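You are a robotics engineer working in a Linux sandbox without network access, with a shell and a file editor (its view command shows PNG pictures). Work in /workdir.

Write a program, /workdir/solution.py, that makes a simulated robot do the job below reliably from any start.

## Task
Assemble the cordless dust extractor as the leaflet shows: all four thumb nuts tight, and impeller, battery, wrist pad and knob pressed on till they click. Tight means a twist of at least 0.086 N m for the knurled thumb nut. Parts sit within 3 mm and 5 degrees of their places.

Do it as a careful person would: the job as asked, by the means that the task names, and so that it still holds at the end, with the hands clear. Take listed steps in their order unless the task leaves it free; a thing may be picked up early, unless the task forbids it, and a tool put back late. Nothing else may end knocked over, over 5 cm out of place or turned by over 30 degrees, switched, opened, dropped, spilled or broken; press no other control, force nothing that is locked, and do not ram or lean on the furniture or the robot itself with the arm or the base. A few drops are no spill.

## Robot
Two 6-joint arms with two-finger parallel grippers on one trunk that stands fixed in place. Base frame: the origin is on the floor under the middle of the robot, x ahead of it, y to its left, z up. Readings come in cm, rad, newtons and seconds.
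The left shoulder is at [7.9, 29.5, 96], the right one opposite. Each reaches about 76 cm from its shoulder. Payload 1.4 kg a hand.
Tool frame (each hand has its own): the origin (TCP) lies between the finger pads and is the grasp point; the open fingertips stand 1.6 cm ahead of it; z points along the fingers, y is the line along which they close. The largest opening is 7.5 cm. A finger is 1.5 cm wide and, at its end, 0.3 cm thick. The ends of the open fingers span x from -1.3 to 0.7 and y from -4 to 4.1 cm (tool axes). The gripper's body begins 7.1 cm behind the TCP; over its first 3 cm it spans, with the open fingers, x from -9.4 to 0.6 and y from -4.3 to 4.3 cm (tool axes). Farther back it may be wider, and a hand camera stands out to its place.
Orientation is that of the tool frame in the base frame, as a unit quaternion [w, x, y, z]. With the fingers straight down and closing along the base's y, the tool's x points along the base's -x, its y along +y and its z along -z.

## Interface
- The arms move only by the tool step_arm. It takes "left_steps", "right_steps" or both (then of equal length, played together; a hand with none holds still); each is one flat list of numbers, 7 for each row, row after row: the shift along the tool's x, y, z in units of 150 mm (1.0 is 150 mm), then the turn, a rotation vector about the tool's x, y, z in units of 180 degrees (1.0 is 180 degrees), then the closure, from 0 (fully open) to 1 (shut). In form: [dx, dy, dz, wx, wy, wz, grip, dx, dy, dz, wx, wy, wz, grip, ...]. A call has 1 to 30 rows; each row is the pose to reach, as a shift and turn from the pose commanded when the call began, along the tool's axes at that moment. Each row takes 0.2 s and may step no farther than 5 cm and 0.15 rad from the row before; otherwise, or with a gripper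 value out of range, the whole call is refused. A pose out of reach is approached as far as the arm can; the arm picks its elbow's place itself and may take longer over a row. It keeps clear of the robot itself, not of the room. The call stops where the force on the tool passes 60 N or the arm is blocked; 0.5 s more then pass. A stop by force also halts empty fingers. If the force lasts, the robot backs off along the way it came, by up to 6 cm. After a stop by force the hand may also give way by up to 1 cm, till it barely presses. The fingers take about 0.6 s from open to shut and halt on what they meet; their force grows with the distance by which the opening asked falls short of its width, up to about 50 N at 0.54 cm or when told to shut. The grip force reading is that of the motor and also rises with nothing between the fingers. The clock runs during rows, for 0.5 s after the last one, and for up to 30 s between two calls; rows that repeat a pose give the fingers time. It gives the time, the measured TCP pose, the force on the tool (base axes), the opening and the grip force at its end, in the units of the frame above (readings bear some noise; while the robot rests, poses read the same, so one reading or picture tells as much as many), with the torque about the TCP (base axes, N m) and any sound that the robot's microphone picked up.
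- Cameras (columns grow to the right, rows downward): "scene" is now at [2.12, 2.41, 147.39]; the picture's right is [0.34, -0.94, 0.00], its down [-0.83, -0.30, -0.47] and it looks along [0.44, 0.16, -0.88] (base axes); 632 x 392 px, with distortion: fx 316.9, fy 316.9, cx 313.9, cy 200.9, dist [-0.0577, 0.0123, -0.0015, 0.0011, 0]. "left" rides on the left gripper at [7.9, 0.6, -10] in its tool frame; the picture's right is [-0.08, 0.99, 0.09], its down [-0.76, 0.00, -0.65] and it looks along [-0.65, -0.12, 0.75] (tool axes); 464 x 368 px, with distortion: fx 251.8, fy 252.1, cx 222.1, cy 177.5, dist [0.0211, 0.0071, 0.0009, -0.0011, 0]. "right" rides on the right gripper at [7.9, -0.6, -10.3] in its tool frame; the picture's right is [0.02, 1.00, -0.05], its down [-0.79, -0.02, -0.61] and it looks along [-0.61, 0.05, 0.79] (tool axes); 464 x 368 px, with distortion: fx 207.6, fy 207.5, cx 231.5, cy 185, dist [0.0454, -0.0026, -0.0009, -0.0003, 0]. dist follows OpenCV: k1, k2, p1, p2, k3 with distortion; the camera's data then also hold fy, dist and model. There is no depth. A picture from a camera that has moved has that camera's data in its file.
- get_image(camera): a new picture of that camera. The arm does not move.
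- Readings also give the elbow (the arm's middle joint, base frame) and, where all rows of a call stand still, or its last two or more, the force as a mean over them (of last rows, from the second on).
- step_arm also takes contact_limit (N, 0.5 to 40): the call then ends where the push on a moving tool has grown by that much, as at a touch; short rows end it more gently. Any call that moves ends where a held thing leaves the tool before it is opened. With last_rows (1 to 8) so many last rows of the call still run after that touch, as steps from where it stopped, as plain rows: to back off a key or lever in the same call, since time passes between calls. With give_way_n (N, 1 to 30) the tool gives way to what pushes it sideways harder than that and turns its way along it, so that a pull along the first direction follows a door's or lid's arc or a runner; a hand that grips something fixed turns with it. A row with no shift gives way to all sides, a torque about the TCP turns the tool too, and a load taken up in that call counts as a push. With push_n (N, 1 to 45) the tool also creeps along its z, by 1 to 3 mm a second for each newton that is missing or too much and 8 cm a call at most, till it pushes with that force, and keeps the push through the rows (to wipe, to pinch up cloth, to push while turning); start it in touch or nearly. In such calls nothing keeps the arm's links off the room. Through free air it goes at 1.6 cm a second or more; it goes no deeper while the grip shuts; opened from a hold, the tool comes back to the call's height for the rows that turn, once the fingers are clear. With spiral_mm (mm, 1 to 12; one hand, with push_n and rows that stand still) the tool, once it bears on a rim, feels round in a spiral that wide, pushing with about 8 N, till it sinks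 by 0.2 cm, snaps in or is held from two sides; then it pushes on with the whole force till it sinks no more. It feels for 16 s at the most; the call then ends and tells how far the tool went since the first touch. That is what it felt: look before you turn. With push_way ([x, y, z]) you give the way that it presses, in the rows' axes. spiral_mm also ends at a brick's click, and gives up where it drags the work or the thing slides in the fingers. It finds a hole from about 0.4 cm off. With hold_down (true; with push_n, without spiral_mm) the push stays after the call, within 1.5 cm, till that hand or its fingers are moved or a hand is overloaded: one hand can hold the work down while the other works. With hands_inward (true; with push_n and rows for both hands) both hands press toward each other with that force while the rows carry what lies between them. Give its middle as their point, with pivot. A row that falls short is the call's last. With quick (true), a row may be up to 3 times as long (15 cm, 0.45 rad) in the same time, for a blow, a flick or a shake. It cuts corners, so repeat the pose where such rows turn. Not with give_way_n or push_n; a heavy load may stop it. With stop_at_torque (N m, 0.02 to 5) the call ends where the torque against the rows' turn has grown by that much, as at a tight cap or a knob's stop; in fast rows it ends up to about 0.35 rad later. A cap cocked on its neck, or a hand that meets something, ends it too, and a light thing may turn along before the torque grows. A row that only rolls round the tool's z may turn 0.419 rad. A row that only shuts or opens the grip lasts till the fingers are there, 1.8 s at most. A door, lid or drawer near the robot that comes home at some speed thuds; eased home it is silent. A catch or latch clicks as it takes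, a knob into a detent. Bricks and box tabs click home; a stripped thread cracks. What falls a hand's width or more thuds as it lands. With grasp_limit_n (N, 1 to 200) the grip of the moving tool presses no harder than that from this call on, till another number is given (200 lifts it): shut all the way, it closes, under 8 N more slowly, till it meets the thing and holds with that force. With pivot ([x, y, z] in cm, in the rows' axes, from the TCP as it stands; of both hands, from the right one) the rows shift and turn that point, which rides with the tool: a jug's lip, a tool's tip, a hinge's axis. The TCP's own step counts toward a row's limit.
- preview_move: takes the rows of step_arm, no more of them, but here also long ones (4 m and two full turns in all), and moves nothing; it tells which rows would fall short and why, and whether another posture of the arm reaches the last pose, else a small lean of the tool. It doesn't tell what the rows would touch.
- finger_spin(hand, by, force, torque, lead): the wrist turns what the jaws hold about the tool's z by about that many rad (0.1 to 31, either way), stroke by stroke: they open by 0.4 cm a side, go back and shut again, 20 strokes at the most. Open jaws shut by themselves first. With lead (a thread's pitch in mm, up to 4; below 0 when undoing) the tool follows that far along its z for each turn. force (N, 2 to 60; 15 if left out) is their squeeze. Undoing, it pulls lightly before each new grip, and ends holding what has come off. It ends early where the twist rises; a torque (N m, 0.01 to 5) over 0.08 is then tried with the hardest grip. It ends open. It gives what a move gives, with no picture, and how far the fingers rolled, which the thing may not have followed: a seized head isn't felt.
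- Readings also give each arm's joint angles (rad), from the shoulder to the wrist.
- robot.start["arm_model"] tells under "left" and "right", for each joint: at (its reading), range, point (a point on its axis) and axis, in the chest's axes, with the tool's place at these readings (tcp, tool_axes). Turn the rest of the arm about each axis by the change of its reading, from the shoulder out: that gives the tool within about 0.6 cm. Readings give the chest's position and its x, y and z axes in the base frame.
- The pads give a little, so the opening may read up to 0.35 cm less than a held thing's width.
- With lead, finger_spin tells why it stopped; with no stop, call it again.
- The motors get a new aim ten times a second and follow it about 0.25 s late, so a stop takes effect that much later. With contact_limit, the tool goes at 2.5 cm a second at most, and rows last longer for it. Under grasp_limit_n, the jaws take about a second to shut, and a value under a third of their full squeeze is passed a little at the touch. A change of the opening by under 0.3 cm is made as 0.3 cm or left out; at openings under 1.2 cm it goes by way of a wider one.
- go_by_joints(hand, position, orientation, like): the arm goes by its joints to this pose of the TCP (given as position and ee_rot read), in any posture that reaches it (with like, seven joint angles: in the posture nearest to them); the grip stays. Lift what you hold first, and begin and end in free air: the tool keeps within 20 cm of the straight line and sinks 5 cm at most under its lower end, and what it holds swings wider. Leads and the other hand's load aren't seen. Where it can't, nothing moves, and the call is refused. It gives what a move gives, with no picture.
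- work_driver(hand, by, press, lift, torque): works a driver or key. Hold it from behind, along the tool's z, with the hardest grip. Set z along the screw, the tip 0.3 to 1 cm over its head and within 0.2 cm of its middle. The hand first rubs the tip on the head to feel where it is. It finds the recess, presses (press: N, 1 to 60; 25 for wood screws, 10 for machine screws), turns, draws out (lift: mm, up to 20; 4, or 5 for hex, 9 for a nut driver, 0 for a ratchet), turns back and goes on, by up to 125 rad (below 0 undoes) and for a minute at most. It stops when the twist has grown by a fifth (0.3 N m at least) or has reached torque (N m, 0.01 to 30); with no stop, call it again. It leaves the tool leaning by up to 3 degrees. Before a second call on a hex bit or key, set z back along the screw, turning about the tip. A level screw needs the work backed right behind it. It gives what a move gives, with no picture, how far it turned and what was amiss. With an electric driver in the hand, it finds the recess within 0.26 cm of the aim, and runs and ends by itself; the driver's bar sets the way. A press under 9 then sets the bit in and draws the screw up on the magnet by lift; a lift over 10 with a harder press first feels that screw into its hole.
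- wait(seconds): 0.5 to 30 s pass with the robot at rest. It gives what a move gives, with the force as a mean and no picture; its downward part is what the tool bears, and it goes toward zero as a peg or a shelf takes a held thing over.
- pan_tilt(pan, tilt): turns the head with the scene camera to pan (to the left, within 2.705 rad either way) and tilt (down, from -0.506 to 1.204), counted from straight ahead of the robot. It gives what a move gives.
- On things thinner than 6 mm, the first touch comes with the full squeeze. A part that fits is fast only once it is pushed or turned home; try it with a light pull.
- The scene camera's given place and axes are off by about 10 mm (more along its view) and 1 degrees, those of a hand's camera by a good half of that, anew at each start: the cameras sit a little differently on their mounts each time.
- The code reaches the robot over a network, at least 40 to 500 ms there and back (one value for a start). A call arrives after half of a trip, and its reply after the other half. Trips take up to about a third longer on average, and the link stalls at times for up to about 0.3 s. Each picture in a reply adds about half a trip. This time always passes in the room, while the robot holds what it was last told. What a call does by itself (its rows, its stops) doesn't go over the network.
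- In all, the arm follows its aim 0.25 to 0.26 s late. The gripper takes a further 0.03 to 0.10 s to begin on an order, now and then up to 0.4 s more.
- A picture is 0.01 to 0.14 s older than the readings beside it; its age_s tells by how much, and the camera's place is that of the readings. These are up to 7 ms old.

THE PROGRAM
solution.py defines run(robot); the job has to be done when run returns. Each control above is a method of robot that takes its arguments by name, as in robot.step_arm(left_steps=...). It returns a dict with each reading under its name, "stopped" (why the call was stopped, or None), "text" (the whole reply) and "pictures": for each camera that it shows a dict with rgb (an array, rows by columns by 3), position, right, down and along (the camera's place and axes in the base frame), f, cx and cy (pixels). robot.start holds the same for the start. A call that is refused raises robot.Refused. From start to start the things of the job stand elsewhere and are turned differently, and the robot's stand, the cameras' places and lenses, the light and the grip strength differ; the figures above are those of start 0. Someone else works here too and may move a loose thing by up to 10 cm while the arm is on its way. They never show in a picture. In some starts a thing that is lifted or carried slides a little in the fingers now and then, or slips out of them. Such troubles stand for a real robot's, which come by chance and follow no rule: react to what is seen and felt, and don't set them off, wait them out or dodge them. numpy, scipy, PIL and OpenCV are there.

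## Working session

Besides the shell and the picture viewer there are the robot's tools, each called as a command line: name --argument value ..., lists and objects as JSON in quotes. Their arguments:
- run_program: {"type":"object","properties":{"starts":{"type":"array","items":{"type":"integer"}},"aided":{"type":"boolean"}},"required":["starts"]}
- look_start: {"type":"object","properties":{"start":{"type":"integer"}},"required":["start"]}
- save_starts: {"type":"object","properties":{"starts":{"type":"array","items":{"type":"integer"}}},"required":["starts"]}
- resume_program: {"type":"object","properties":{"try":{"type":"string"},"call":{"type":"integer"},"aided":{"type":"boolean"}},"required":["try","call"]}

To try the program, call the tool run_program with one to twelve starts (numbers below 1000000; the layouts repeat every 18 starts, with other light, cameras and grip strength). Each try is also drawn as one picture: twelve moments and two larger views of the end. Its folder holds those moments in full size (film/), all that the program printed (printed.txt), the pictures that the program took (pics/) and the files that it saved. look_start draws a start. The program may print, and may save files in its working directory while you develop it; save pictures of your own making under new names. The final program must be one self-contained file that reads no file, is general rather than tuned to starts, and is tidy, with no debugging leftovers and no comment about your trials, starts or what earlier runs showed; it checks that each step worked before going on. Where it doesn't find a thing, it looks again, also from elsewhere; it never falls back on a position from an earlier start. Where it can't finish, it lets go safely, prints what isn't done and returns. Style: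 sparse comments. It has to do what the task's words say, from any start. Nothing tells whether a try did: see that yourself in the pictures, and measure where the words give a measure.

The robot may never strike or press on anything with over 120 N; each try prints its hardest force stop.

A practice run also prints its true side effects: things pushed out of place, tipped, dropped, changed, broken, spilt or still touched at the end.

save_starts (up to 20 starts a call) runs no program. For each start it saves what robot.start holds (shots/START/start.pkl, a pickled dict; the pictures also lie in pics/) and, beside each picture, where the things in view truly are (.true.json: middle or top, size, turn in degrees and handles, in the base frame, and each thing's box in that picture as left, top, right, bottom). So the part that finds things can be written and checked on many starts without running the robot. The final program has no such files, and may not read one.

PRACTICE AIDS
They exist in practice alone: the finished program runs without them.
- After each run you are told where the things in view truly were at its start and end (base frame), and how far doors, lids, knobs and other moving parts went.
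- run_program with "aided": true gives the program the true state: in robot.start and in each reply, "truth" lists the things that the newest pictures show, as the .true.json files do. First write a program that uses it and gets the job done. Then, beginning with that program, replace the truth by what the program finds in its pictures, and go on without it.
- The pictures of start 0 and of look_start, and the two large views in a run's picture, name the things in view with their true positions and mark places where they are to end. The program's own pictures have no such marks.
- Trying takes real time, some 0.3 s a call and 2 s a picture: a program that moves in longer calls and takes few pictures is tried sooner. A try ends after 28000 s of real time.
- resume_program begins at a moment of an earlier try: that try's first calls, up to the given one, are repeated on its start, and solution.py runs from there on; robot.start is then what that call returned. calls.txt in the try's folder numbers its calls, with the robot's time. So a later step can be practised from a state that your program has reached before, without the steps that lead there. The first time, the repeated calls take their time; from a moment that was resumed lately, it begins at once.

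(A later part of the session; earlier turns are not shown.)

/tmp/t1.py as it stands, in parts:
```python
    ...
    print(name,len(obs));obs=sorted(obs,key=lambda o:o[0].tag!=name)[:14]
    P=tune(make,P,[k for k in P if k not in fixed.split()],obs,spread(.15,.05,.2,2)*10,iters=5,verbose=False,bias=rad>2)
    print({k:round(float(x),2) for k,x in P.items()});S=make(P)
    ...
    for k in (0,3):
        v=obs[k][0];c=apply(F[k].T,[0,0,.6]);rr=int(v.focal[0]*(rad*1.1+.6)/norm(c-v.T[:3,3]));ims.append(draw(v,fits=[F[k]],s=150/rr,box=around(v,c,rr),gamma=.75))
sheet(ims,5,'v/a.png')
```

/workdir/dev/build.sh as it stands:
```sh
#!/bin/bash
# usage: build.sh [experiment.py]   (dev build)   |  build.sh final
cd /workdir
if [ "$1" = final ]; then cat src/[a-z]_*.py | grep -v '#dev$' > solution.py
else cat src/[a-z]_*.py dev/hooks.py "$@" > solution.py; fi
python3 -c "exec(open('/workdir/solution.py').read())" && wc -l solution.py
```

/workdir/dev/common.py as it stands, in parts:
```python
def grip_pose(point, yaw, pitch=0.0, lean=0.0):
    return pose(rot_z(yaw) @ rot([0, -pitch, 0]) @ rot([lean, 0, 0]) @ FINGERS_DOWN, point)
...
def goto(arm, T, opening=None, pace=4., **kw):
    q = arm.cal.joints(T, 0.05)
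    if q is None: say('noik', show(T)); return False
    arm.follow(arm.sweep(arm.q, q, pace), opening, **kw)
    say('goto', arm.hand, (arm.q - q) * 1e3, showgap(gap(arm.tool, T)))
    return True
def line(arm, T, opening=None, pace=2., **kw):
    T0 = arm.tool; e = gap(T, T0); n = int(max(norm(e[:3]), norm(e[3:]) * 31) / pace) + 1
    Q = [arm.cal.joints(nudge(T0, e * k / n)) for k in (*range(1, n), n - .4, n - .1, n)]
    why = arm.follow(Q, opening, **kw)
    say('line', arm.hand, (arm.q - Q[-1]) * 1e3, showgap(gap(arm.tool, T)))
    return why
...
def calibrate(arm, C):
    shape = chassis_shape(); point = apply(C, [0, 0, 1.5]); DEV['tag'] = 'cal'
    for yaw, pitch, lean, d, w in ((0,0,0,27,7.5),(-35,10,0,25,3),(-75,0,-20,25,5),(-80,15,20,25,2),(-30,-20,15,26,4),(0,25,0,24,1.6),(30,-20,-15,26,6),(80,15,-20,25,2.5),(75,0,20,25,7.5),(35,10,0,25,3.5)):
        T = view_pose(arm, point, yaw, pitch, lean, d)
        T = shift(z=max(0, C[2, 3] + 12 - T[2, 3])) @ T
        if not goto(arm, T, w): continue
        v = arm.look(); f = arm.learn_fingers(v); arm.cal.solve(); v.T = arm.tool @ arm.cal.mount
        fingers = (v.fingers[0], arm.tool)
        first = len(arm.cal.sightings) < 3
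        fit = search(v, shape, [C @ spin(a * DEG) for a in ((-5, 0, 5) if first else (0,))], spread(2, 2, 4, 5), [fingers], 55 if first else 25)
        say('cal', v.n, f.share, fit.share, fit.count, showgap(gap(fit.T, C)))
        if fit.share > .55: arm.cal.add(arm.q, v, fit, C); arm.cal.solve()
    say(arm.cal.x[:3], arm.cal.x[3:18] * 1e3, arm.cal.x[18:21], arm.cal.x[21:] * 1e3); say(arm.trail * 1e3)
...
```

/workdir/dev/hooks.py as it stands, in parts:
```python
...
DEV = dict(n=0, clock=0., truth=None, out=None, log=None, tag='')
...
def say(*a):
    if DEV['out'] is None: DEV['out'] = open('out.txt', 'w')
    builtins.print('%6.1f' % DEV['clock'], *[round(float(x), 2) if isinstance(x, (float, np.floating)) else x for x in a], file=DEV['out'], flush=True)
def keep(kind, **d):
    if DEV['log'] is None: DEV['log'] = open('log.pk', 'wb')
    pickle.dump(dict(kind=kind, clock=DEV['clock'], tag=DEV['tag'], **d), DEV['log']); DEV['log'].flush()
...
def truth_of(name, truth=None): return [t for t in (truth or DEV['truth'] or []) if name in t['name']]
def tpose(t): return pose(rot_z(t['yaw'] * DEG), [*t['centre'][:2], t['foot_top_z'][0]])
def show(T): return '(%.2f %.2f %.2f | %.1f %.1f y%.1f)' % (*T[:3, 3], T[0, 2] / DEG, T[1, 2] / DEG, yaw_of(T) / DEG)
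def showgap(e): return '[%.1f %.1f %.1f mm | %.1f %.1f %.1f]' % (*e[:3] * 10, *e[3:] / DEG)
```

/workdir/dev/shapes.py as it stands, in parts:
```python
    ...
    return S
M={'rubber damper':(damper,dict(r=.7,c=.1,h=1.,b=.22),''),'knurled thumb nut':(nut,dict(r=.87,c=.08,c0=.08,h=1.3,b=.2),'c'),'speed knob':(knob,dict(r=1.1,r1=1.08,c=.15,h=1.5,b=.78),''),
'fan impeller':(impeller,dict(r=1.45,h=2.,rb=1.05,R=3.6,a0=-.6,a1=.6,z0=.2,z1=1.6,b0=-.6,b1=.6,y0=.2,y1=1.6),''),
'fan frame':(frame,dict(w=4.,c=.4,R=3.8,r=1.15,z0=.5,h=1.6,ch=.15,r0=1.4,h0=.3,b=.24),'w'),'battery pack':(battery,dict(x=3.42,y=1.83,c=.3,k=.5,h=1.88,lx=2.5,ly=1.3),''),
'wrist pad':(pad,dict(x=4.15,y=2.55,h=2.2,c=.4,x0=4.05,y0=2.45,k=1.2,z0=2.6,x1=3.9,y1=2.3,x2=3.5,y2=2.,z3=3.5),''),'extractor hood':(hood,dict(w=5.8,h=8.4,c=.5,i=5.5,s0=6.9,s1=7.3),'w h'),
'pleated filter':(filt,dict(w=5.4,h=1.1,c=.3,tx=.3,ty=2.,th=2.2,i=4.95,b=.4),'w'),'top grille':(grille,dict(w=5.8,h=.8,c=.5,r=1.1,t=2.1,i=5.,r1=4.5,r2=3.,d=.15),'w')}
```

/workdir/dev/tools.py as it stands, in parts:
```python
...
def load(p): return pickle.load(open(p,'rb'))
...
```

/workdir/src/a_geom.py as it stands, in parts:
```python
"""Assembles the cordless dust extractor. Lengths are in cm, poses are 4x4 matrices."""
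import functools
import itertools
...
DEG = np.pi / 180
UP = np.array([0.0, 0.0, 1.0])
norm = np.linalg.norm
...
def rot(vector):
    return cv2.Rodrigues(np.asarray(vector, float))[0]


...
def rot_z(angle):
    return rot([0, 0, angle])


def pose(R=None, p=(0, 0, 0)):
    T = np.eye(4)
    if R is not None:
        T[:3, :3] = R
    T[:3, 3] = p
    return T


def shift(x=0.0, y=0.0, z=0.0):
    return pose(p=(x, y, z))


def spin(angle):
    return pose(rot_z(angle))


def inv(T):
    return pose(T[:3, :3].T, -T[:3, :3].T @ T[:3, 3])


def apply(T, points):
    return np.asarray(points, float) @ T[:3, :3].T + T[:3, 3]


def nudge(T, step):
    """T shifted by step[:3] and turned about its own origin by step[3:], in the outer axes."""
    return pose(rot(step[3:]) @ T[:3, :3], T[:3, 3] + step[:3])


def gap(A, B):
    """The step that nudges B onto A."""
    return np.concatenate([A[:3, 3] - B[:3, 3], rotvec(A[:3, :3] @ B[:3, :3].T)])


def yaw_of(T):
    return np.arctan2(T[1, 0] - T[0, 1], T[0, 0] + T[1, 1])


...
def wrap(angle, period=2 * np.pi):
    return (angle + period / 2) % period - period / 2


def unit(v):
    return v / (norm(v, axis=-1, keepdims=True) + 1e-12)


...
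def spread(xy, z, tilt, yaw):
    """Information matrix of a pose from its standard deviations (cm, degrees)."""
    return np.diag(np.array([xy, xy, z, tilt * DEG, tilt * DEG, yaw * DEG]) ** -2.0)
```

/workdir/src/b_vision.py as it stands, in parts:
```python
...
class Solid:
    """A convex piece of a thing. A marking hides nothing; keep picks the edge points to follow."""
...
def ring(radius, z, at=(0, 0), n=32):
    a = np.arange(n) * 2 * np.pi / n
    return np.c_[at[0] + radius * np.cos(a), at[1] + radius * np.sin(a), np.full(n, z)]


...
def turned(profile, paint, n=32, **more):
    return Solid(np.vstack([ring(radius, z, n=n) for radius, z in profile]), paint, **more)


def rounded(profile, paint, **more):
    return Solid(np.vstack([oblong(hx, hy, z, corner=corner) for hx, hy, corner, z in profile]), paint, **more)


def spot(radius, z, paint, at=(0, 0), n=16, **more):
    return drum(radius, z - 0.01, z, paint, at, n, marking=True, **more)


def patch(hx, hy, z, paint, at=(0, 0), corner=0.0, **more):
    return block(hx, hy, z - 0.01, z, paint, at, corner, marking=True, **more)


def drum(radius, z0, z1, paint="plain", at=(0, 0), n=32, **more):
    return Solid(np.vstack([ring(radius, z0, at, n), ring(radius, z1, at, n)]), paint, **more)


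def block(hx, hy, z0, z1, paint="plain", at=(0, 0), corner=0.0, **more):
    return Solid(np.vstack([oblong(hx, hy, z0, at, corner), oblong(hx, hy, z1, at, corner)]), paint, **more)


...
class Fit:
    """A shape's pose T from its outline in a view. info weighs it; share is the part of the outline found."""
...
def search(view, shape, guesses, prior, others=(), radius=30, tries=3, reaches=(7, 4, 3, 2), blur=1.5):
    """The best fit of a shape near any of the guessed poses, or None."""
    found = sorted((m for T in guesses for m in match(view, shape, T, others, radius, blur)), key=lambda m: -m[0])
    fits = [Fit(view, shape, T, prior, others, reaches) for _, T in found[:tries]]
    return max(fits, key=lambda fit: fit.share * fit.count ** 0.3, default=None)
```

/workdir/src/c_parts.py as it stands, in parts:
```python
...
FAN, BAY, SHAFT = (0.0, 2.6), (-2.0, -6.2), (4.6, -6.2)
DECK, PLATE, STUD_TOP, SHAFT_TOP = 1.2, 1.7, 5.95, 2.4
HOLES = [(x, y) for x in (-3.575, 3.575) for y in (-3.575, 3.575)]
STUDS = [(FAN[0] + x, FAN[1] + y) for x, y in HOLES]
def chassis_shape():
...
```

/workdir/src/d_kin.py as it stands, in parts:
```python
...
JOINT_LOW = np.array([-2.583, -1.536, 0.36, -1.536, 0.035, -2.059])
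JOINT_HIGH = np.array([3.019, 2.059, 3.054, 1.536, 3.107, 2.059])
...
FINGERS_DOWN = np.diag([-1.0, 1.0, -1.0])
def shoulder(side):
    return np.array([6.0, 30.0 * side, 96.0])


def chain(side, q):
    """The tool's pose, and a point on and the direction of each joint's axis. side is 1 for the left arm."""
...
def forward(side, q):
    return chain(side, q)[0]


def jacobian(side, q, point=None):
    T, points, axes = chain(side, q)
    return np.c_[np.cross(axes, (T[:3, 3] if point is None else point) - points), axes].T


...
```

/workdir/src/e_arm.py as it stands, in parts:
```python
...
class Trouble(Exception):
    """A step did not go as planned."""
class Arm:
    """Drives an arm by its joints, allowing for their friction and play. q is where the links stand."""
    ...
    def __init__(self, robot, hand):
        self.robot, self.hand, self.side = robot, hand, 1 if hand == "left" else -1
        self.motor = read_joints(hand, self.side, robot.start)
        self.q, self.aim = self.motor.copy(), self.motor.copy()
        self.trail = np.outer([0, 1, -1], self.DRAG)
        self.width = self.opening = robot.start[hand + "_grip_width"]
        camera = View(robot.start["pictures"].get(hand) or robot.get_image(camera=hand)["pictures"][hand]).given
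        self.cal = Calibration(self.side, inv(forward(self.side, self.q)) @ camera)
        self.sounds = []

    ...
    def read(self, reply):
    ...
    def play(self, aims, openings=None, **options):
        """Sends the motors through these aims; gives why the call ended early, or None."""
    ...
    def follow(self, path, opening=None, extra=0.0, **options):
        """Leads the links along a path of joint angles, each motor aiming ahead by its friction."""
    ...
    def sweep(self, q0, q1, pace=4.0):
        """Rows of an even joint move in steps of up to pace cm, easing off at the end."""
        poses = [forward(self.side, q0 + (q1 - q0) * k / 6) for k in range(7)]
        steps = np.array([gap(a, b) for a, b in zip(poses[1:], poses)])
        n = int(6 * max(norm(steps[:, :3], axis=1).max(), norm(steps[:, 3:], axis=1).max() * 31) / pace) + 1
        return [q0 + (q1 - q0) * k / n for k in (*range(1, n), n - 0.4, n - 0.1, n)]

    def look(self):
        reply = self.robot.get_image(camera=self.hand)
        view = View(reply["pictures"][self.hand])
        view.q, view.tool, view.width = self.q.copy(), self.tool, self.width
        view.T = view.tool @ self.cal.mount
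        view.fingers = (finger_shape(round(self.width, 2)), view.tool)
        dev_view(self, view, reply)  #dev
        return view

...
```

View /workdir/v/a.png

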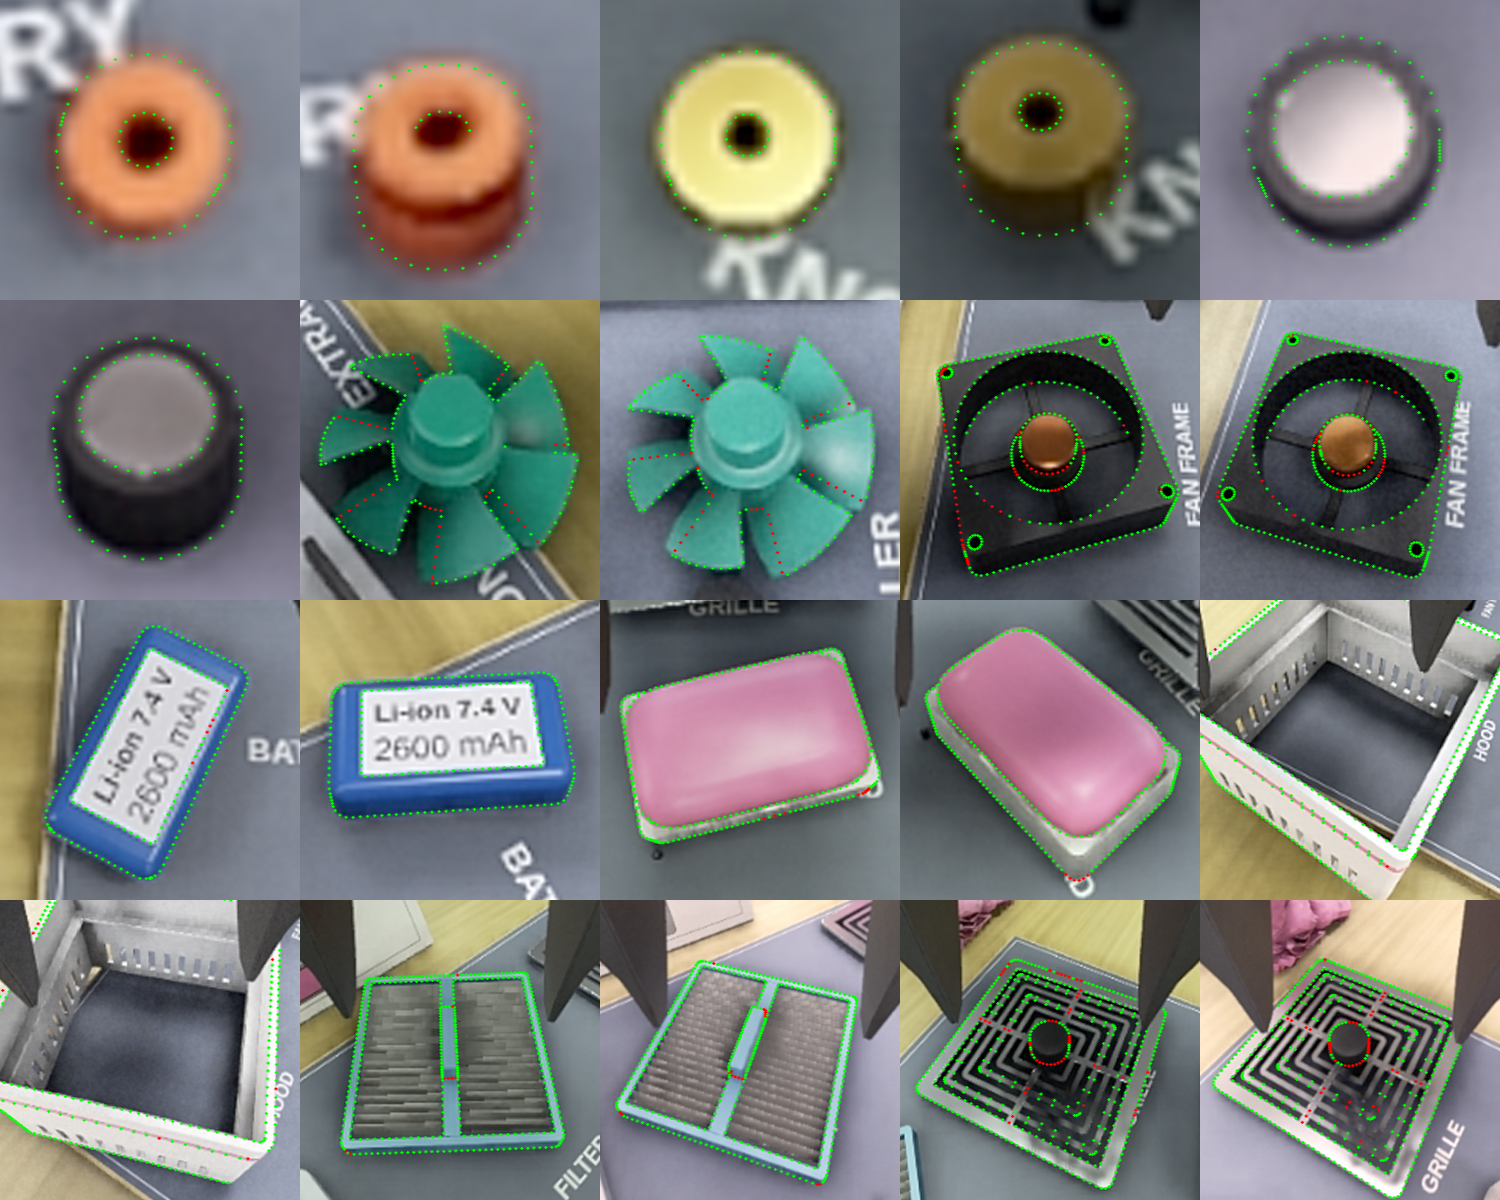

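```bash
cd /workdir && sed -i "s/dict(r=1.45,h=2.,rb=1.05,R=3.6,a0=-.6,a1=.6,z0=.2,z1=1.6,b0=-.6,b1=.6,y0=.2,y1=1.6)/dict(r=1.55,h=2.,rb=1.0,R=3.6,a0=-.6,a1=.9,z0=.2,z1=1.6,b0=-.6,b1=.8,y0=.2,y1=1.6)/" dev/shapes.py && sed -i 's/iters=5,verbose=False/iters=8,reaches=(5,3),verbose=False/; s/s=150\/rr/s=250\/rr/; s/sheet(ims,5/sheet(ims,2/' /tmp/t1.py && python3 /tmp/t1.py impeller
```

```text
0.66 13 0.65 14 0.80 14 0.77 14 0.77 13 0.65 13 0.71 14 0.65 14 0.77 15 0.78 15 0.79 14 fan impeller 11
{'r': 1.6, 'h': 1.94, 'rb': 0.99, 'R': 3.6, 'a0': -1.16, 'a1': 0.57, 'z0': 0.45, 'z1': 1.63, 'b0': -0.6, 'b1': 0.83, 'y0': 0.07, 'y1': 1.6}
[0.96 0.96 0.96 0.96 0.95 0.98 0.94 0.97 0.89 0.95 0.89] [ 0.01 -0.09 -0.   -0.05 -0.03 -0.01 -0.17  0.01 -0.05 -0.03 -0.03]
```

View /workdir/v/a.png

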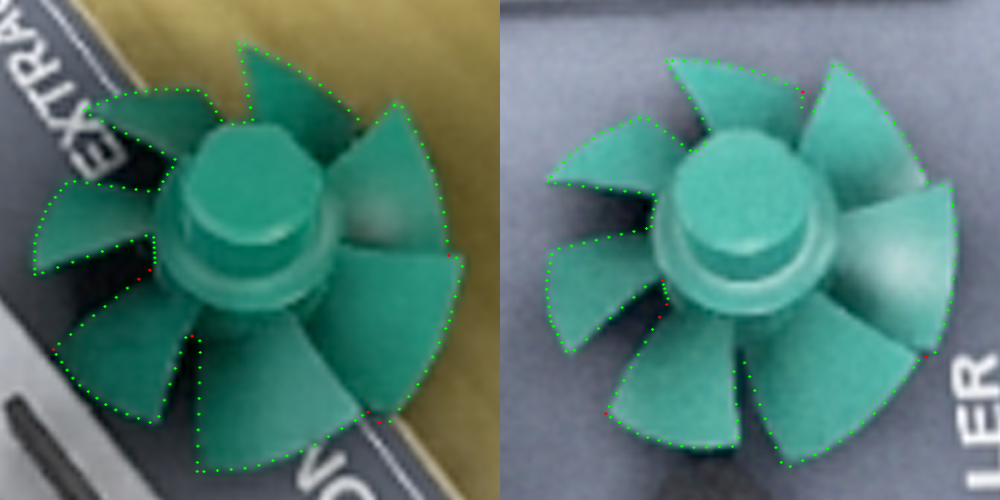

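```bash
cd /workdir && cat >> src/c_parts.py <<'E'
def four_sides(half, length, thickness):
    """Half sizes and middles of the four sides of a square."""
    return [((thickness, length)[::s], (half * t, 0)[::s]) for s in (1, -1) for t in (1, -1)]


def frame_shape():
    shape = [block(4, 4, 0, 2.5, "dark", corner=0.48, marking=True, step=0.25), drum(1.57, 0, 0.3),
             spot(3.76, 2.5, "mirror", n=64, step=0.4), spot(3.76, 0.01, "light", n=64, step=0.4),
             turned([(1.18, 0.75), (1.18, 1.56), (1.09, 1.65)], "orange")]
    for k in range(16):
        u = ring(1, 0, n=16)[[k - 1, k], :2]
        wall = np.vstack([u * 3.83, u * np.minimum(3.95 / abs(u).max(1), 5.4)[:, None]])
        shape.append(Solid([(*xy, z) for xy in wall for z in (0, 2.48)], step=3))
    return shape + [spot(0.24, 2.5, "dark", at) for at in HOLES]


def impeller_shape():
    blade = [(1.6, -0.58, 0.45), (1.6, 0.285, 1.63), *np.linspace((3.6, -0.3, 0.07), (3.6, 0.415, 1.6), 4)]
    blade = [(r * np.cos(a), r * np.sin(a), z + d) for r, a, z in blade for d in (-0.04, 0.04)]
    return [turned([(1.6, 0), (1.6, 1.74), (1.35, 1.94)], "teal"), drum(0.99, 1.94, 3.15, "teal", n=16),
            *(Solid(apply(spin(k * 2 * np.pi / 7), blade), "teal", step=0.25) for k in range(7))]


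def battery_shape():
    levels = [(3.4 - d, 1.81 - d, 0.49 - d, h) for d, z in ((0.42, 0), (0.12, 0.12), (0, 0.42)) for h in (z, 1.9 - z)]
    return [rounded(levels, "blue"), patch(2.5, 1.31, 1.9, "light")]


def pad_shape():
    cushion = [(4.01, 2.39, 1.2, 2.27), (4.01, 2.39, 1.2, 2.85), (3.92, 2.29, 1.2, 3), (3.66, 2.02, 1.2, 3.3), (2.6, 1.3, 1, 3.5)]
    return [block(4.15, 2.54, 0, 2.27, "light", corner=0.4), rounded(cushion, "pink")]


def hood_shape():
    return [block(5.8, 5.8, 0, 8.4, "light", corner=0.5, marking=True, step=0.3), patch(5.5, 5.5, 8.4, "dark", corner=0.2, step=0.3),
            *(block(*half, 0, 8.38, at=at, step=1) for half, at in four_sides(5.66, 5.58, 0.12)),
            *(block(*half, 6.76, 7.23, "pink", at, marking=True, step=0.5) for half, at in four_sides(5.8, 5.2, 0.005))]


def filter_shape():
    return [block(5.4, 5.4, 0, 0.9, "sky", corner=0.35, step=0.3), block(0.4, 2, 0.9, 2.1, "sky", marking=True),
            block(0.35, 1.9, 0.9, 2.05, step=1), *(patch(2.3, 5, 0.9, "paper", (x, 0), step=0.35) for x in (2.7, -2.7))]


def grille_shape():
    def off_spokes(x, y, z):
        return np.minimum(abs(x), abs(y)) > 0.45
    rings = ((5, "dark"), (4.63, "light"), (4.31, "dark"), (3.18, "light"), (2.86, "dark"))
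    return [block(5.8, 5.8, 0.74, 0.75, "mirror", corner=0.5, step=0.3), drum(1.16, 0.75, 2.03),
            *(patch(half, half, 0.75, paint, keep=off_spokes, step=0.7) for half, paint in rings)]


@dataclasses.dataclass(eq=False)
class Kind:
    """size: half length, half width, height, corner radius. fold: how many ways round it fits.
    The fingers hold it across width, their tips at floor, at one of holds (x, y, yaw)."""
    name: str
    shape: list
    size: tuple
    fold: int = 24
    width: float = 0.0
    floor: float = 0.0
    squeeze: float = 30.0
    holds: tuple = tuple((0, 0, k * 15 * DEG) for k in range(24))
    boxes: tuple = ()


ACROSS = ((0, 0, 0), (0, 0, np.pi))
CHASSIS = Kind("chassis", chassis_shape(), (6.7, 9.2, 6, 0.8), 1, boxes=(
    ((0, 0), (6.7, 9.2, DECK, 0.8)), (FAN, (5.45, 5.45, PLATE, 0)), (SHAFT, (0.4, 0.4, SHAFT_TOP, 0.4)),
    *((at, (0.2, 0.2, STUD_TOP, 0.2)) for at in STUDS)))
DAMPER = Kind("damper", [turned([(0.6, 0.03), (0.7, 0.13), (0.7, 0.9), (0.6, 1)], "orange"), spot(0.23, 0.97, "dark", n=32)],
              (0.7, 0.7, 1, 0.7), width=1.4, squeeze=15)
NUT = Kind("thumb nut", [turned([(0.7, 0), (0.87, 0.17), (0.87, 1.2), (0.8, 1.28)], "brass"), spot(0.21, 1.28, "dark", n=32)],
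           (0.88, 0.88, 1.3, 0.88), width=1.75, squeeze=20)
KNOB = Kind("knob", [turned([(1.09, 0), (1.08, 1.36), (0.96, 1.48)], "dark"), spot(0.76, 1.48, "light", n=32)],
            (1.1, 1.1, 1.5, 1.1), width=2.15)
FRAME = Kind("fan frame", frame_shape(), (4, 4, 2.5, 0.5), 4, width=2.36, floor=0.45)
IMPELLER = Kind("impeller", impeller_shape(), (3.6, 3.6, 3.2, 3.6), width=2.0, floor=2.1,
                boxes=(((0, 0), (3.6, 3.6, 1.7, 3.6)), ((0, 0), (1.3, 1.3, 3.2, 1.3))))
BATTERY = Kind("battery", battery_shape(), (3.45, 1.85, 1.9, 0.5), 2, width=3.7, floor=0.6, holds=ACROSS)
PAD = Kind("wrist pad", pad_shape(), (4.15, 2.55, 3.5, 0.4), 2, width=5.1, floor=0.9, holds=ACROSS)
HOOD = Kind("hood", hood_shape(), (5.8, 5.8, 8.4, 0.5), 4, width=0.3, floor=6.7, squeeze=45,
            holds=tuple((*apply(spin(k * np.pi / 2), (x, 5.65, 0))[:2], k * np.pi / 2 + yaw)
                        for k in range(4) for x, yaw in ((0, 0), (0, np.pi), (-2.5, 0), (2.5, np.pi))),
            boxes=tuple((at, (*half, 8.4, 0)) for half, at in four_sides(5.65, 5.8, 0.15)))
FILTER = Kind("filter", filter_shape(), (5.4, 5.4, 2.2, 0.3), 2, width=0.8, floor=1.1,
              holds=((0, 0, np.pi / 2), (0, 0, -np.pi / 2)), boxes=(((0, 0), (5.4, 5.4, 0.9, 0.3)), ((0, 0), (0.4, 2, 2.2, 0))))
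GRILLE = Kind("grille", grille_shape(), (5.8, 5.8, 2.1, 0.5), 4, width=2.3, floor=0.9,
              boxes=(((0, 0), (5.8, 5.8, 0.75, 0.5)), ((0, 0), (1.2, 1.2, 2.1, 1.2))))
BOARD = Kind("board", [], (16, 37.5, 0.9, 0), 2)


@dataclasses.dataclass(eq=False)
class Thing:
    """T is where it lies; while it is held, grip is its pose in the tool frame; once fitted, seat is that on the chassis."""
    kind: Kind
    T: np.ndarray
    grip: np.ndarray = None
    seat: np.ndarray = None

    @property
    def body(self):
        return self.kind.shape, self.T


E
sed -i 's/^import functools/import dataclasses\nimport functools/' src/a_geom.py
python3 - <<'E'
p='/workdir/src/e_arm.py';s=open(p).read()
s=s.replace('''    def look(self):''','''    def line(self, T, pace=2.0):
        """Rows of a straight move of the tool, as far as it can go."""
        start, path = self.tool, []
        step = gap(T, start)
        n = int(max(norm(step[:3]), 31 * norm(step[3:])) / pace) + 1
        for k in (*range(1, n), n - 0.4, n - 0.1, n):
            q = self.cal.joints(nudge(start, step * k / n), 0.02)
            if q is None:
                break
            path.append(q)
        return path or [self.q]

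    def glide(self, T, opening=None, pace=2.0):
        return self.follow(self.line(T, pace), opening)

    def rise(self, height, opening=None, pace=2.0):
        return self.glide(shift(z=height) @ self.tool, opening, pace)

    def grip(self, opening, squeeze=200):
        self.play([self.motor] * 2, opening, grasp_limit_n=float(squeeze))

    def landing(self, goal, point):
        """For a tool point that is to land as at goal by a dip of the shoulder alone:
        the miss as things stand, and the joint steps that mend it."""
        tool = self.tool
        here = apply(tool, point)
        error = np.r_[apply(goal, point) - here, gap(goal, tool)[3:]]
        J = jacobian(self.side, self.q, apply(forward(self.side, self.q), point))
        weight = np.array([100, 100, 100, 50, 50, 150])
        steps = np.linalg.lstsq(np.vstack([J * weight[:, None], np.diag([100, 0, 1e5, 20, 20, 20])]),
                                np.r_[error * weight, np.zeros(6)], rcond=None)[0]
        return error - J[:, 1] * error[2] / J[2, 1], steps

    def trim(self, goal, point, tolerance):
        """Mends the landing with the joints that move in fine steps."""
        boost = np.zeros(6)
        for _ in range(6):
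            miss, steps = self.landing(goal, point)
            say("   trim", showgap(miss), steps * 1e3, boost * 1e3)  #dev
            way = (np.sign(steps) * (abs(steps) > [0.0012, 9, 9, tolerance / 40, tolerance / 30, 0.005])).astype(int)
            if not way.any() or norm(miss[:2]) < tolerance and abs(miss[5]) < 0.007:
                return
            before, boost = self.motor, boost * (boost * way > 0)
            self.play([np.where(way, self.q + steps + way * self.PLAY + self.trail[way, range(6)] + boost, before)] * 2)
            boost += 0.5 * way * np.maximum(way * self.landing(goal, point)[1], 0) + 0.001 * way * (abs(self.motor - before) < 0.0007)

    def bearing(self, force, point):
        """How far ahead the motors must aim for a tool point to bear with this force."""
        J = jacobian(self.side, self.q, apply(forward(self.side, self.q), point))
        return J[:3].T @ force / 100 / self.STIFFNESS

    def dip(self, goal, point, force=0.0):
        """Lowers the shoulder alone till the tool point is at its goal, and bears on it."""
        step = self.landing(goal, point)[1][1] + self.bearing(-force * UP, point)[1]
        aims = np.tile(self.motor, (5, 1))
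        aims[:, 1] = self.q[1] + self.PLAY[1] + self.trail[1, 1] + step * np.array([0.25, 0.5, 0.75, 1, 1])
        self.play(aims)

    def look(self):''')
open(p,'w').write(s)
E
cat > src/f_room.py <<'E'
# ---------------------------------------------------------------- the room: what is where, and ways through it

TIPS = np.array([0, 0, 1.4])
PITCHES = np.arange(-35, 36, 5) * DEG


def grip_pose(point, yaw, pitch):
    """The tool pose with the fingertips down at point, the fingers pointing outward by pitch."""
    depth = max(0.6 * np.sin(pitch), -0.4 * np.sin(pitch)) + 0.45 * np.cos(pitch)
    return pose(rot_z(yaw) @ rot([0, -pitch, 0]) @ FINGERS_DOWN, point + depth * UP) @ shift(z=-1.15)


def lattice(*ranges):
    return np.array(list(itertools.product(*(np.linspace(*r) for r in ranges))))


@functools.lru_cache(64)
def finger_points(opening):
    rows = [(x, s * (opening / 2 + np.interp(z, (-5.3, -1.3, 1.6), (2.4, 0.76, 0.3)) * out), z)
            for z in np.linspace(1.6, -5.3, 10) for x in np.linspace(0.64, z - 1.9, round(4.5 - z))
            for s in (1, -1) for out in (0, 1)]
    return np.array(rows)


# Balls (x, y, z, radius) that fill the gripper's body and its camera.
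HAND = np.vstack([lattice((-8.4, -0.2, 5), (-4.2, 4.2, 5), (-6.6, -9.5, 2), (1.5, 1.5, 1)),
                  [(8.5, 0, -10.8, 3.2), (4, 0, -12.5, 2.5), (-4.4, 0, -13, 4), (-4.4, 0, -17, 4.5)]])


def box_distances(boxes, points):
    """Distance from each point to each box, given by its inverse pose and its size as in Kind."""
    frames, sizes = boxes
    local = points @ frames[:, :3, :3].transpose(0, 2, 1) + frames[:, None, :3, 3]
    inner = abs(local[..., :2]) - (sizes[:, None, :2] - sizes[:, None, 3:])
    side = norm(np.maximum(inner, 0), axis=2) + np.minimum(inner.max(2), 0) - sizes[:, 3:]
    up = abs(local[..., 2] - sizes[:, 2:3] / 2) - sizes[:, 2:3] / 2
    return np.hypot(np.maximum(side, 0), np.maximum(up, 0)) + np.minimum(np.maximum(side, up), 0)


class Room:
    def __init__(self, robot):
        self.robot = robot
        self.arms = [Arm(robot, "left"), Arm(robot, "right")]
        self.things, self.board, self.chassis = [], None, None

    @property
    def level(self):
        return self.board.T[2, 3] + BOARD.size[2]

    def obstacles(self, arm, skip=()):
        other = self.arms[arm is self.arms[0]]
        leaflet = self.board.T @ shift(x=17.5) @ pose(rot([0, 33 * DEG, 0]))
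        boxes = [(shift(z=self.board.T[2, 3] - 20), (200, 200, 20, 0)), (shift(z=78.5), (16.5, 58, 7.5, 0)),
                 (leaflet @ shift(x=10), (10, 24, 32, 0)), (other.tool @ shift(z=-30), (11, 7, 32, 0))]
        for thing in (self.board, *self.things):
            if thing not in skip and thing.grip is None:
                boxes += [(thing.T @ shift(*at), size) for at, size in thing.kind.boxes or [((0, 0), thing.kind.size)]]
        return np.array([inv(T) for T, _ in boxes]), np.array([size for _, size in boxes], float)

    @staticmethod
    def clearance(arm, q, opening, boxes, landing=False):
        """Room left round the arm and its load. When landing, what lies lower than the fingertips is no matter to them."""
        T, joints = arm.cal.tool(q), chain(arm.side, q)[1]
        balls = np.vstack([apply(T, HAND[:, :3]), np.linspace(joints[2], joints[3], 6)])
        room = (box_distances(boxes, balls) - np.r_[HAND[:, 3], [5] * 6]).min()
        points = apply(T, finger_points(round(opening, 1)))
        if landing:
            lowest = points[points[:, 2].argmin()]
            high = boxes[0][:, 2, :3] @ lowest + boxes[0][:, 2, 3] + 0.25 < boxes[1][:, 2]
            boxes = boxes[0][high], boxes[1][high]
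        elif arm.held:
            hx, hy, height, _ = arm.held.kind.size
            n = int(hx) + 2
            points = np.vstack([points, apply(T @ arm.held.grip, lattice((-hx, hx, n), (-hy, hy, n), (0, height, 2)))])
        return box_distances(boxes, points).min(initial=room)

    def strain(self, arm, T, opening, boxes, rise):
        """How awkward it is to land the tool at T from rise above it; inf where it cannot be done."""
        q = arm.cal.joints(T, 0.08)
        high = q is not None and arm.cal.joints(shift(z=rise) @ T, 0.04)
        if q is None or high is None:
            return np.inf
        room = min(self.clearance(arm, at, opening, boxes, True) for at in (q, high))
        slack = min(0.4, (q - JOINT_LOW).min(), (JOINT_HIGH - q).min())
        return 1 / min(room, 1.2) + 0.1 / slack + 0.15 * q[5] ** 2 if room > 0.15 else np.inf

    def lifted(self, arm, q, height):
        """Joint angles near q with the tool at least this high over the board."""
        T = arm.cal.tool(q)
        out = unit((T[:3, 3] - shoulder(arm.side)) * [1, 1, 0])
        for away, pitch in ((0, 0), (0, 0.15), (-3, 0.1), (3, 0.3), (0, 0.45), (6, 0.6), (9, 0.8)):
            step = np.r_[away * out + max(0, self.level + height - T[2, 3]) * UP, pitch * np.cross(out, UP)]
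            raised = arm.cal.joints(nudge(T, step), 0.05)
            if raised is not None:
                return raised
        return q

    def travel(self, arm, T, opening=None):
        """Moves the tool to T through free air."""
        goal, boxes = arm.cal.joints(T, 0.02), self.obstacles(arm)
        if goal is None:
            raise Trouble("the place is out of reach")
        wide = arm.width if opening is None else max(arm.width, opening)
        ends = [(arm.cal.tool(q), self.clearance(arm, q, wide, boxes)) for q in (arm.q, goal)]

        def shortage(corners):
            worst = 0.0
            for q in (q for a, b in zip(corners, corners[1:]) for q in arm.sweep(a, b, 2.0)[:-2]):
                at = arm.cal.tool(q)[:3, 3]
                wanted = min(3, *(room - 0.3 + 0.2 * norm(at - end[:3, 3]) for end, room in ends))
                worst = max(worst, wanted - self.clearance(arm, q, wide, boxes))
            return worst

        hub = arm.cal.joints(grip_pose(np.array([33, 18 * arm.side, self.level + 19]), -0.4 * arm.side, 0.3))
        routes = [[self.lifted(arm, arm.q, h), *via, self.lifted(arm, goal, h)]
                  for h, via in ((0, ()), (9, ()), (13, ()), (17, ()), (22, ()), (15, [hub]), (22, [hub]))]
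        best = np.inf, None
        for route in routes:
            corners = [arm.q, *route, goal]
            best = min(best, (shortage(corners), corners), key=lambda option: option[0])
            if best[0] == 0:
                break
        short, corners = best
        say("travel", arm.hand, show(T), "short", short, "ends", ends[0][1], ends[1][1])  #dev
        if short > 2:
            raise Trouble("there is no free way")
        legs = [arm.sweep(a, b) for a, b in zip(corners, corners[1:]) if abs(a - b).max() > 0.002]
        arm.follow([q for leg in legs for q in leg] or [goal], opening)

    def park(self, arm):
        T = grip_pose(np.array([26, 48 * arm.side, self.level + 20]), 0.6 * arm.side, 0.1)
        if norm(gap(T, arm.tool)[:3]) > 3:
            self.travel(arm, T)


E
sed -i 's/        self.sounds = \[\]/        self.held = None/' src/e_arm.py
cat > src/h_hands.py <<'E'
# ---------------------------------------------------------------- picking up and putting in place

def turn_info(info, R):
    both = np.kron(np.eye(2), R)
    return both @ info @ both.T


class Hands(Room):
    def in_the_way(self, view, *skip):
        return [view.fingers] + [t.body for t in self.things if t not in skip and norm(t.T[:3, 3] - view.tool[:3, 3]) < 25]

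    def move_chassis(self, T):
        self.chassis.T = T
        for thing in self.things:
            if thing.seat is not None:
                thing.T = T @ thing.seat

    def look(self, arm):
        view = arm.look()
        if arm.held:
            arm.held.T = view.tool @ arm.held.grip
        return view

    def sight_chassis(self, view):
        T = self.chassis.T
        flat = pose(rot_z(yaw_of(T)), (*T[:2, 3], self.level))
        others, prior = self.in_the_way(view, self.chassis), spread(1, 0.1, 0.25, 3) * 4
        fit = Fit(view, CHASSIS.shape, T, prior, others, (6, 4, 2, 2), flat)
        if fit.share < 0.75:
            fit = max(fit, search(view, CHASSIS.shape, [flat], prior, others) or fit, key=lambda f: f.share)
        say("  chassis", view.n, fit.share, fit.count, showgap(gap(fit.T, flat))); dev_fit(view, CHASSIS, fit)  #dev
        if fit.share < 0.5 or fit.count < 25:
            raise Trouble("the chassis is not where it was")
        self.move_chassis(fit.T)

    def sight_loose(self, view, thing):
        kind, T = thing.kind, thing.T
        small = kind.size[0] < 2
        prior = spread(1, 0.03, 0.1, 1) if small else spread(1, 0.1, 2, 5)
        fit = search(view, kind.shape, [T], prior, self.in_the_way(view, thing), 15, 2, (5, 3, 2))
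        say("  loose", view.n, kind.name, fit and (round(fit.share, 2), int(fit.count), showgap(gap(fit.T, T)))); dev_fit(view, kind, fit)  #dev
        if not fit or fit.share < 0.5:
            raise Trouble(f"the {kind.name} is not where it was")
        thing.T = fit.T

    def sight_held(self, view, thing):
        """Finds how the thing sits in the fingers."""
        kind, T = thing.kind, view.tool @ thing.grip
        small = kind.size[0] < 2
        prior = spread(0.5, 0.01, 0.2, 0.1) if small else spread(0.5, 0.05, 0.7, 2)
        fit = Fit(view, kind.shape, T, prior, [view.fingers], (6, 4, 2, 2))
        say("  held", view.n, kind.name, fit.share, fit.count, showgap(gap(inv(view.tool) @ fit.T, thing.grip))); dev_fit(view, kind, fit)  #dev
        if fit.share < 0.4:
            raise Trouble(f"the {kind.name} has shifted in the fingers")
        thing.T, thing.grip = fit.T, inv(view.tool) @ fit.T

    def line_up(self, arm, sight, point, tolerance):
        """Hovers so that a dip lands the tool at the pose that sight finds in a picture; gives that pose."""
        for attempt in range(6):
            goal = sight(self.look(arm))
            miss, steps = arm.landing(goal, point)
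            height = (apply(arm.tool, point) - apply(goal, point))[2]
            say("  line_up", showgap(miss), "height", height)  #dev
            if not 0.1 < height < 1.3 or norm(miss[:2]) > 0.6 or abs(miss[3:]).max() > 1.5 * DEG:
                q = arm.cal.joints(goal)
                if q is None:
                    raise Trouble("the place is out of reach")
                arm.glide(arm.cal.tool(q - [0, 0.7 / norm((goal[:3, 3] - shoulder(arm.side))[:2]), 0, 0, 0, 0]), pace=1.0)
            elif norm(miss[:2]) < tolerance * (1.2 + 0.3 * attempt):
                break
            arm.trim(goal, point, tolerance)
        return goal

    def hold_options(self, arm, kind, T, opening, rise, skip):
        """For each way of holding that is alike under the thing's symmetry: the least strain and its tool pose."""
        boxes, options = self.obstacles(arm, skip), {}
        for pitch, (k, (x, y, yaw)) in itertools.product(PITCHES, enumerate(kind.holds)):
            hold, key = grip_pose(np.array([x, y, kind.floor]), yaw, pitch), (pitch, k % (len(kind.holds) // kind.fold))
            strain = self.strain(arm, T @ hold, opening, boxes, rise) + (pitch / DEG - 10) ** 2 / 1200
            if strain < options.get(key, (np.inf,))[0]:
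                options[key] = strain, hold
        return options

    def plan_carry(self, thing, place, rise):
        """The easiest (strain, arm, hold) to take the thing to a place, or None."""
        kind, plans = thing.kind, []
        for arm in self.arms:
            picks = self.hold_options(arm, kind, thing.T, min(kind.width + 1.4, 7.5), kind.size[2] - kind.floor + 1.5, [thing])
            puts = picks and self.hold_options(arm, kind, place, kind.width + 0.8, rise, [thing])
            plans += [(picks[key][0] + puts[key][0], arm, picks[key][1]) for key in picks if key in puts]
        return min(plans, key=lambda plan: plan[0], default=None)

    def pick(self, arm, thing, hold):
        kind = thing.kind
        rise = kind.size[2] - kind.floor + 1.5
        say("PICK", kind.name, arm.hand, show(thing.T), "pitch", np.arccos(-hold[2, 2]) / DEG); DEV["tag"] = "pick " + kind.name  #dev
        self.park(self.arms[arm is self.arms[0]])
        self.travel(arm, shift(z=rise) @ thing.T @ hold, min(kind.width + 1.4, 7.5))

        def sight(view):
            self.sight_loose(view, thing)
            return thing.T @ hold

        goal = self.line_up(arm, sight, TIPS, 0.08)
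        arm.dip(goal, TIPS, 0 if kind.floor else 3)
        say("  dipped", showgap(gap(arm.tool, goal)))  #dev
        tool = arm.tool
        if not kind.floor:
            eye = (tool @ arm.cal.mount)[:3, 3]
            ray = thing.T[:3, 3] - eye
            thing.T = shift(*ray * (tool[2, 3] - goal[2, 3]) / ray[2]) @ thing.T
        arm.grip(0, kind.squeeze)
        say("  gripped", arm.width, arm.reply[arm.hand + "_grasp_force"], showgap(gap(arm.tool, tool)))  #dev
        if not -0.45 < arm.width - kind.width < 0.3 or arm.width < 0.05:
            raise Trouble(f"the fingers missed the {kind.name}")
        thing.grip = inv(tool) @ thing.T
        thing.grip[1, 3] -= (thing.grip @ hold)[1, 3]
        arm.held = thing
        arm.rise(rise)
        self.sight_held(self.look(arm), thing)

    def offer(self, arm, seat, entry, rise, tolerance=0.03):
        """Lines the held thing up entry above its seat on the chassis; gives that seat, turned to suit, and the tool's goal."""
        thing, boxes = arm.held, self.obstacles(arm)
        kind = thing.kind
        DEV["tag"] = "put " + kind.name  #dev
        seat = min((seat @ spin(2 * np.pi * k / kind.fold) for k in range(kind.fold)),
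                   key=lambda s: self.strain(arm, self.chassis.T @ s @ inv(thing.grip), kind.width + 0.8, boxes, rise))
        self.travel(arm, shift(z=rise) @ self.chassis.T @ seat @ inv(thing.grip))

        def sight(view):
            self.sight_held(view, thing)
            self.sight_chassis(view)
            return self.chassis.T @ shift(z=entry) @ seat @ inv(thing.grip)

        return seat, self.line_up(arm, sight, thing.grip[:3, 3], tolerance)


E
cat >> dev/hooks.py <<'E'
def dev_fit(view, kind, fit):
    if fit and hasattr(fit, 'points'): keep('fit', n=view.n, name=kind.name, T=fit.T, points=fit.points, miss=fit.miss, trust=fit.trust)
E
python3 - <<'E'
p='/workdir/dev/common.py';s=open(p).read()
s=s.replace('grip_pose','lean_pose').replace("    say('goto'","    #say('goto'")
s=s.replace("((0,0,0,27,7.5),(-35,10,0,25,3),(-75,0,-20,25,5),(-80,15,20,25,2),(-30,-20,15,26,4),(0,25,0,24,1.6),(30,-20,-15,26,6),(80,15,-20,25,2.5),(75,0,20,25,7.5),(35,10,0,25,3.5))","((0,0,0,27,7.5),(-35,10,0,25,3),(-80,15,20,25,2),(0,25,0,24,1.6),(80,15,-20,25,2.5),(35,10,0,25,3.5))")
s+='''
NAMES={'chassis':CHASSIS,'damper':DAMPER,'thumb nut':NUT,'knob':KNOB,'fan frame':FRAME,'impeller':IMPELLER,'battery':BATTERY,'wrist pad':PAD,'hood':HOOD,'filter':FILTER,'grille':GRILLE}
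def setup(robot, cls):
    H = cls(robot)
    for a in H.arms: park(a)
    tr = robot.get_image(camera='scene')['truth']
    for t in tr:
        for n, k in NAMES.items():
            if n in t['name']: H.things.append(Thing(k, tpose(t) @ spin(14 * DEG * (k is IMPELLER))))
    H.chassis = [t for t in H.things if t.kind is CHASSIS][0]; C = H.chassis.T
    H.board = Thing(BOARD, pose(rot_z(wrap(yaw_of(C) + np.pi / 2, np.pi)), C[:3, 3] - [0, 0, .9]))
    for a in H.arms[::-1]:
        calibrate(a, C)
        if a.side < 0: park(a)
    return H
def true_rel(name, near=None):
    c = truth_of('chassis'); ts = truth_of(name)
    if not c or not ts: return None
    C = tpose(c[0]); t = min(ts, key=lambda t: norm(apply(inv(C), t['centre'])[:2] - (0 if near is None else near[:2, 3])))
    return show(inv(C) @ tpose(t)), t['tilt']
'''
open(p,'w').write(s)
E
cat > dev/e2.py <<'E'
def where(H, arm, seat, text):
    v = H.look(arm); th = arm.held
    try: H.sight_held(v, th); H.sight_chassis(v)
    except Trouble as e: say(e)
    e = gap(inv(H.chassis.T) @ th.T, seat); say(text, showgap(e), true_rel(th.kind.name, seat), arm.reply[arm.hand + '_wrist_force'], 'w', arm.width); return e
def put(H, thing, seat, entry, rise, force=4, drop=True):
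    t0 = time.time(); plan = H.plan_carry(thing, H.chassis.T @ seat, rise); say('plan', time.time() - t0, plan and plan[0])
    _, arm, hold = plan
    H.pick(arm, thing, hold)
    seat, goal = H.offer(arm, seat, entry, rise); P = thing.grip[:3, 3]
    arm.dip(goal, P, 2); where(H, arm, seat, 'DIP')
    arm.follow(arm.line(shift(z=-min(entry, 1.)) @ goal, .3), extra=arm.bearing(-2 * UP, P)); e = where(H, arm, seat, 'IN')
    if e[2] > entry - .15:
        c = arm.aim
        arm.play([c + arm.bearing(f * np.array([np.cos(a), np.sin(a), 0]), P) for f, a in zip(np.linspace(1, 3, 24), np.arange(24) * np.pi / 3)] + [c]); e = where(H, arm, seat, 'WIGGLE')
    if e[2] < entry - .15 and entry > 1:
        arm.follow(arm.line(H.chassis.T @ seat @ inv(thing.grip), .5), extra=arm.bearing(-2 * UP, P)); where(H, arm, seat, 'DOWN')
    c = arm.aim
    for f in range(8, force + 1, 8):
        arm.play([c + arm.bearing(-f * UP, P)] * 3); where(H, arm, seat, 'PRESS%d' % f)
    if force > 4: arm.play([c] * 2)
    if drop: letgo(H, arm, seat, rise)
    return arm, seat
def letgo(H, arm, seat, rise):
    thing = arm.held
    arm.grip(thing.kind.width + .8); arm.held = thing.grip = None; thing.seat = seat; thing.T = H.chassis.T @ seat
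    arm.rise(rise); H.look(arm); say('END', true_rel(thing.kind.name, seat))
def of(H, kind): return [t for t in H.things if t.kind is kind and t.seat is None]
E
cat > dev/e3.py <<'E'
def run(robot):
    H = setup(robot, Hands)
    for th, at in zip(of(H, DAMPER), STUDS): put(H, th, shift(*at, PLATE), STUD_TOP - PLATE, 5.5)
    put(H, of(H, FRAME)[0], shift(*FAN, 2.7), STUD_TOP - 2.7, 4.5)
    put(H, of(H, IMPELLER)[0], shift(*FAN, 3.1), 2.0, 4, 32)
    pickle.dump(0, open('x', 'wb'))
E
dev/build.sh dev/common.py dev/e2.py dev/e3.py
```

```text
1189 solution.py
```

run_program --starts '[11]' --aided true

```text
start 11: the program ran to its end; ended at 291 s after 244 calls; force stops 0; side effects: none; picture: runs/011_start11/film.png
truly, at the start (base frame, cm): extractor chassis middle [40.1, -0.9, 78.8], turned -83.0 degrees; rubber damper middle [32.2, 27.8, 76.3], turned 2.0 degrees; rubber damper middle [27.5, 21.8, 76.3], turned 65.0 degrees; rubber damper middle [35.2, 12.4, 76.3], turned -125.0 degrees; rubber damper middle [34.7, 18.5, 76.3], turned 135.0 degrees; fan frame middle [49.9, 16.3, 77.0], turned -72.0 degrees; extractor hood middle [47.9, 35.6, 80.0], turned -5.0 degrees; pleated filter middle [50.4, -15.6, 76.9], turned 52.0 degrees; top grille middle [47.3, -30.9, 76.8], turned -85.0 degrees; fan impeller middle [26.7, 0.7, 77.4], turned -160.0 degrees; knurled thumb nut middle [36.1, -16.3, 76.4], turned -64.0 degrees; knurled thumb nut middle [26.7, -8.6, 76.4], turned -27.0 degrees; knurled thumb nut middle [37.2, -19.7, 76.4], turned -66.0 degrees; knurled thumb nut middle [24.8, -36.1, 75.5], turned -35.0 degrees; battery pack middle [33.0, 35.4, 76.7], turned -24.0 degrees; wrist pad middle [35.3, -31.7, 77.5], turned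 102.0 degrees
truly, at the end (base frame, cm): extractor chassis middle [40.0, -0.8, 78.8], turned -82.0 degrees; rubber damper middle [38.5, 2.6, 78.2], turned -38.0 degrees; rubber damper middle [39.5, -4.4, 78.2], turned -143.0 degrees; fan frame middle [42.5, -0.4, 79.9], turned -83.0 degrees; extractor hood middle [47.9, 35.6, 80.0], turned -5.0 degrees; pleated filter middle [50.4, -15.6, 76.9], turned 52.0 degrees; top grille middle [47.3, -30.9, 76.8], turned -85.0 degrees; fan impeller middle [42.5, -0.4, 80.7], turned -97.0 degrees; knurled thumb nut middle [36.1, -16.3, 76.4], turned -64.0 degrees; knurled thumb nut middle [26.8, -8.6, 76.4], turned -27.0 degrees; knurled thumb nut middle [37.2, -19.8, 76.4], turned -66.0 degrees; knurled thumb nut middle [24.8, -36.1, 75.5], turned -35.0 degrees; wrist pad middle [35.3, -31.7, 77.5], turned 102.0 degrees; speed knob middle [27.5, -15.6, 76.5], turned 27.0 degrees; extractor lesson board middle [40.7, -0.5, 75.6], turned -89.0 degrees; leaflet middle [68.1, 0.0, 88.1], turned -89.0 degrees
```

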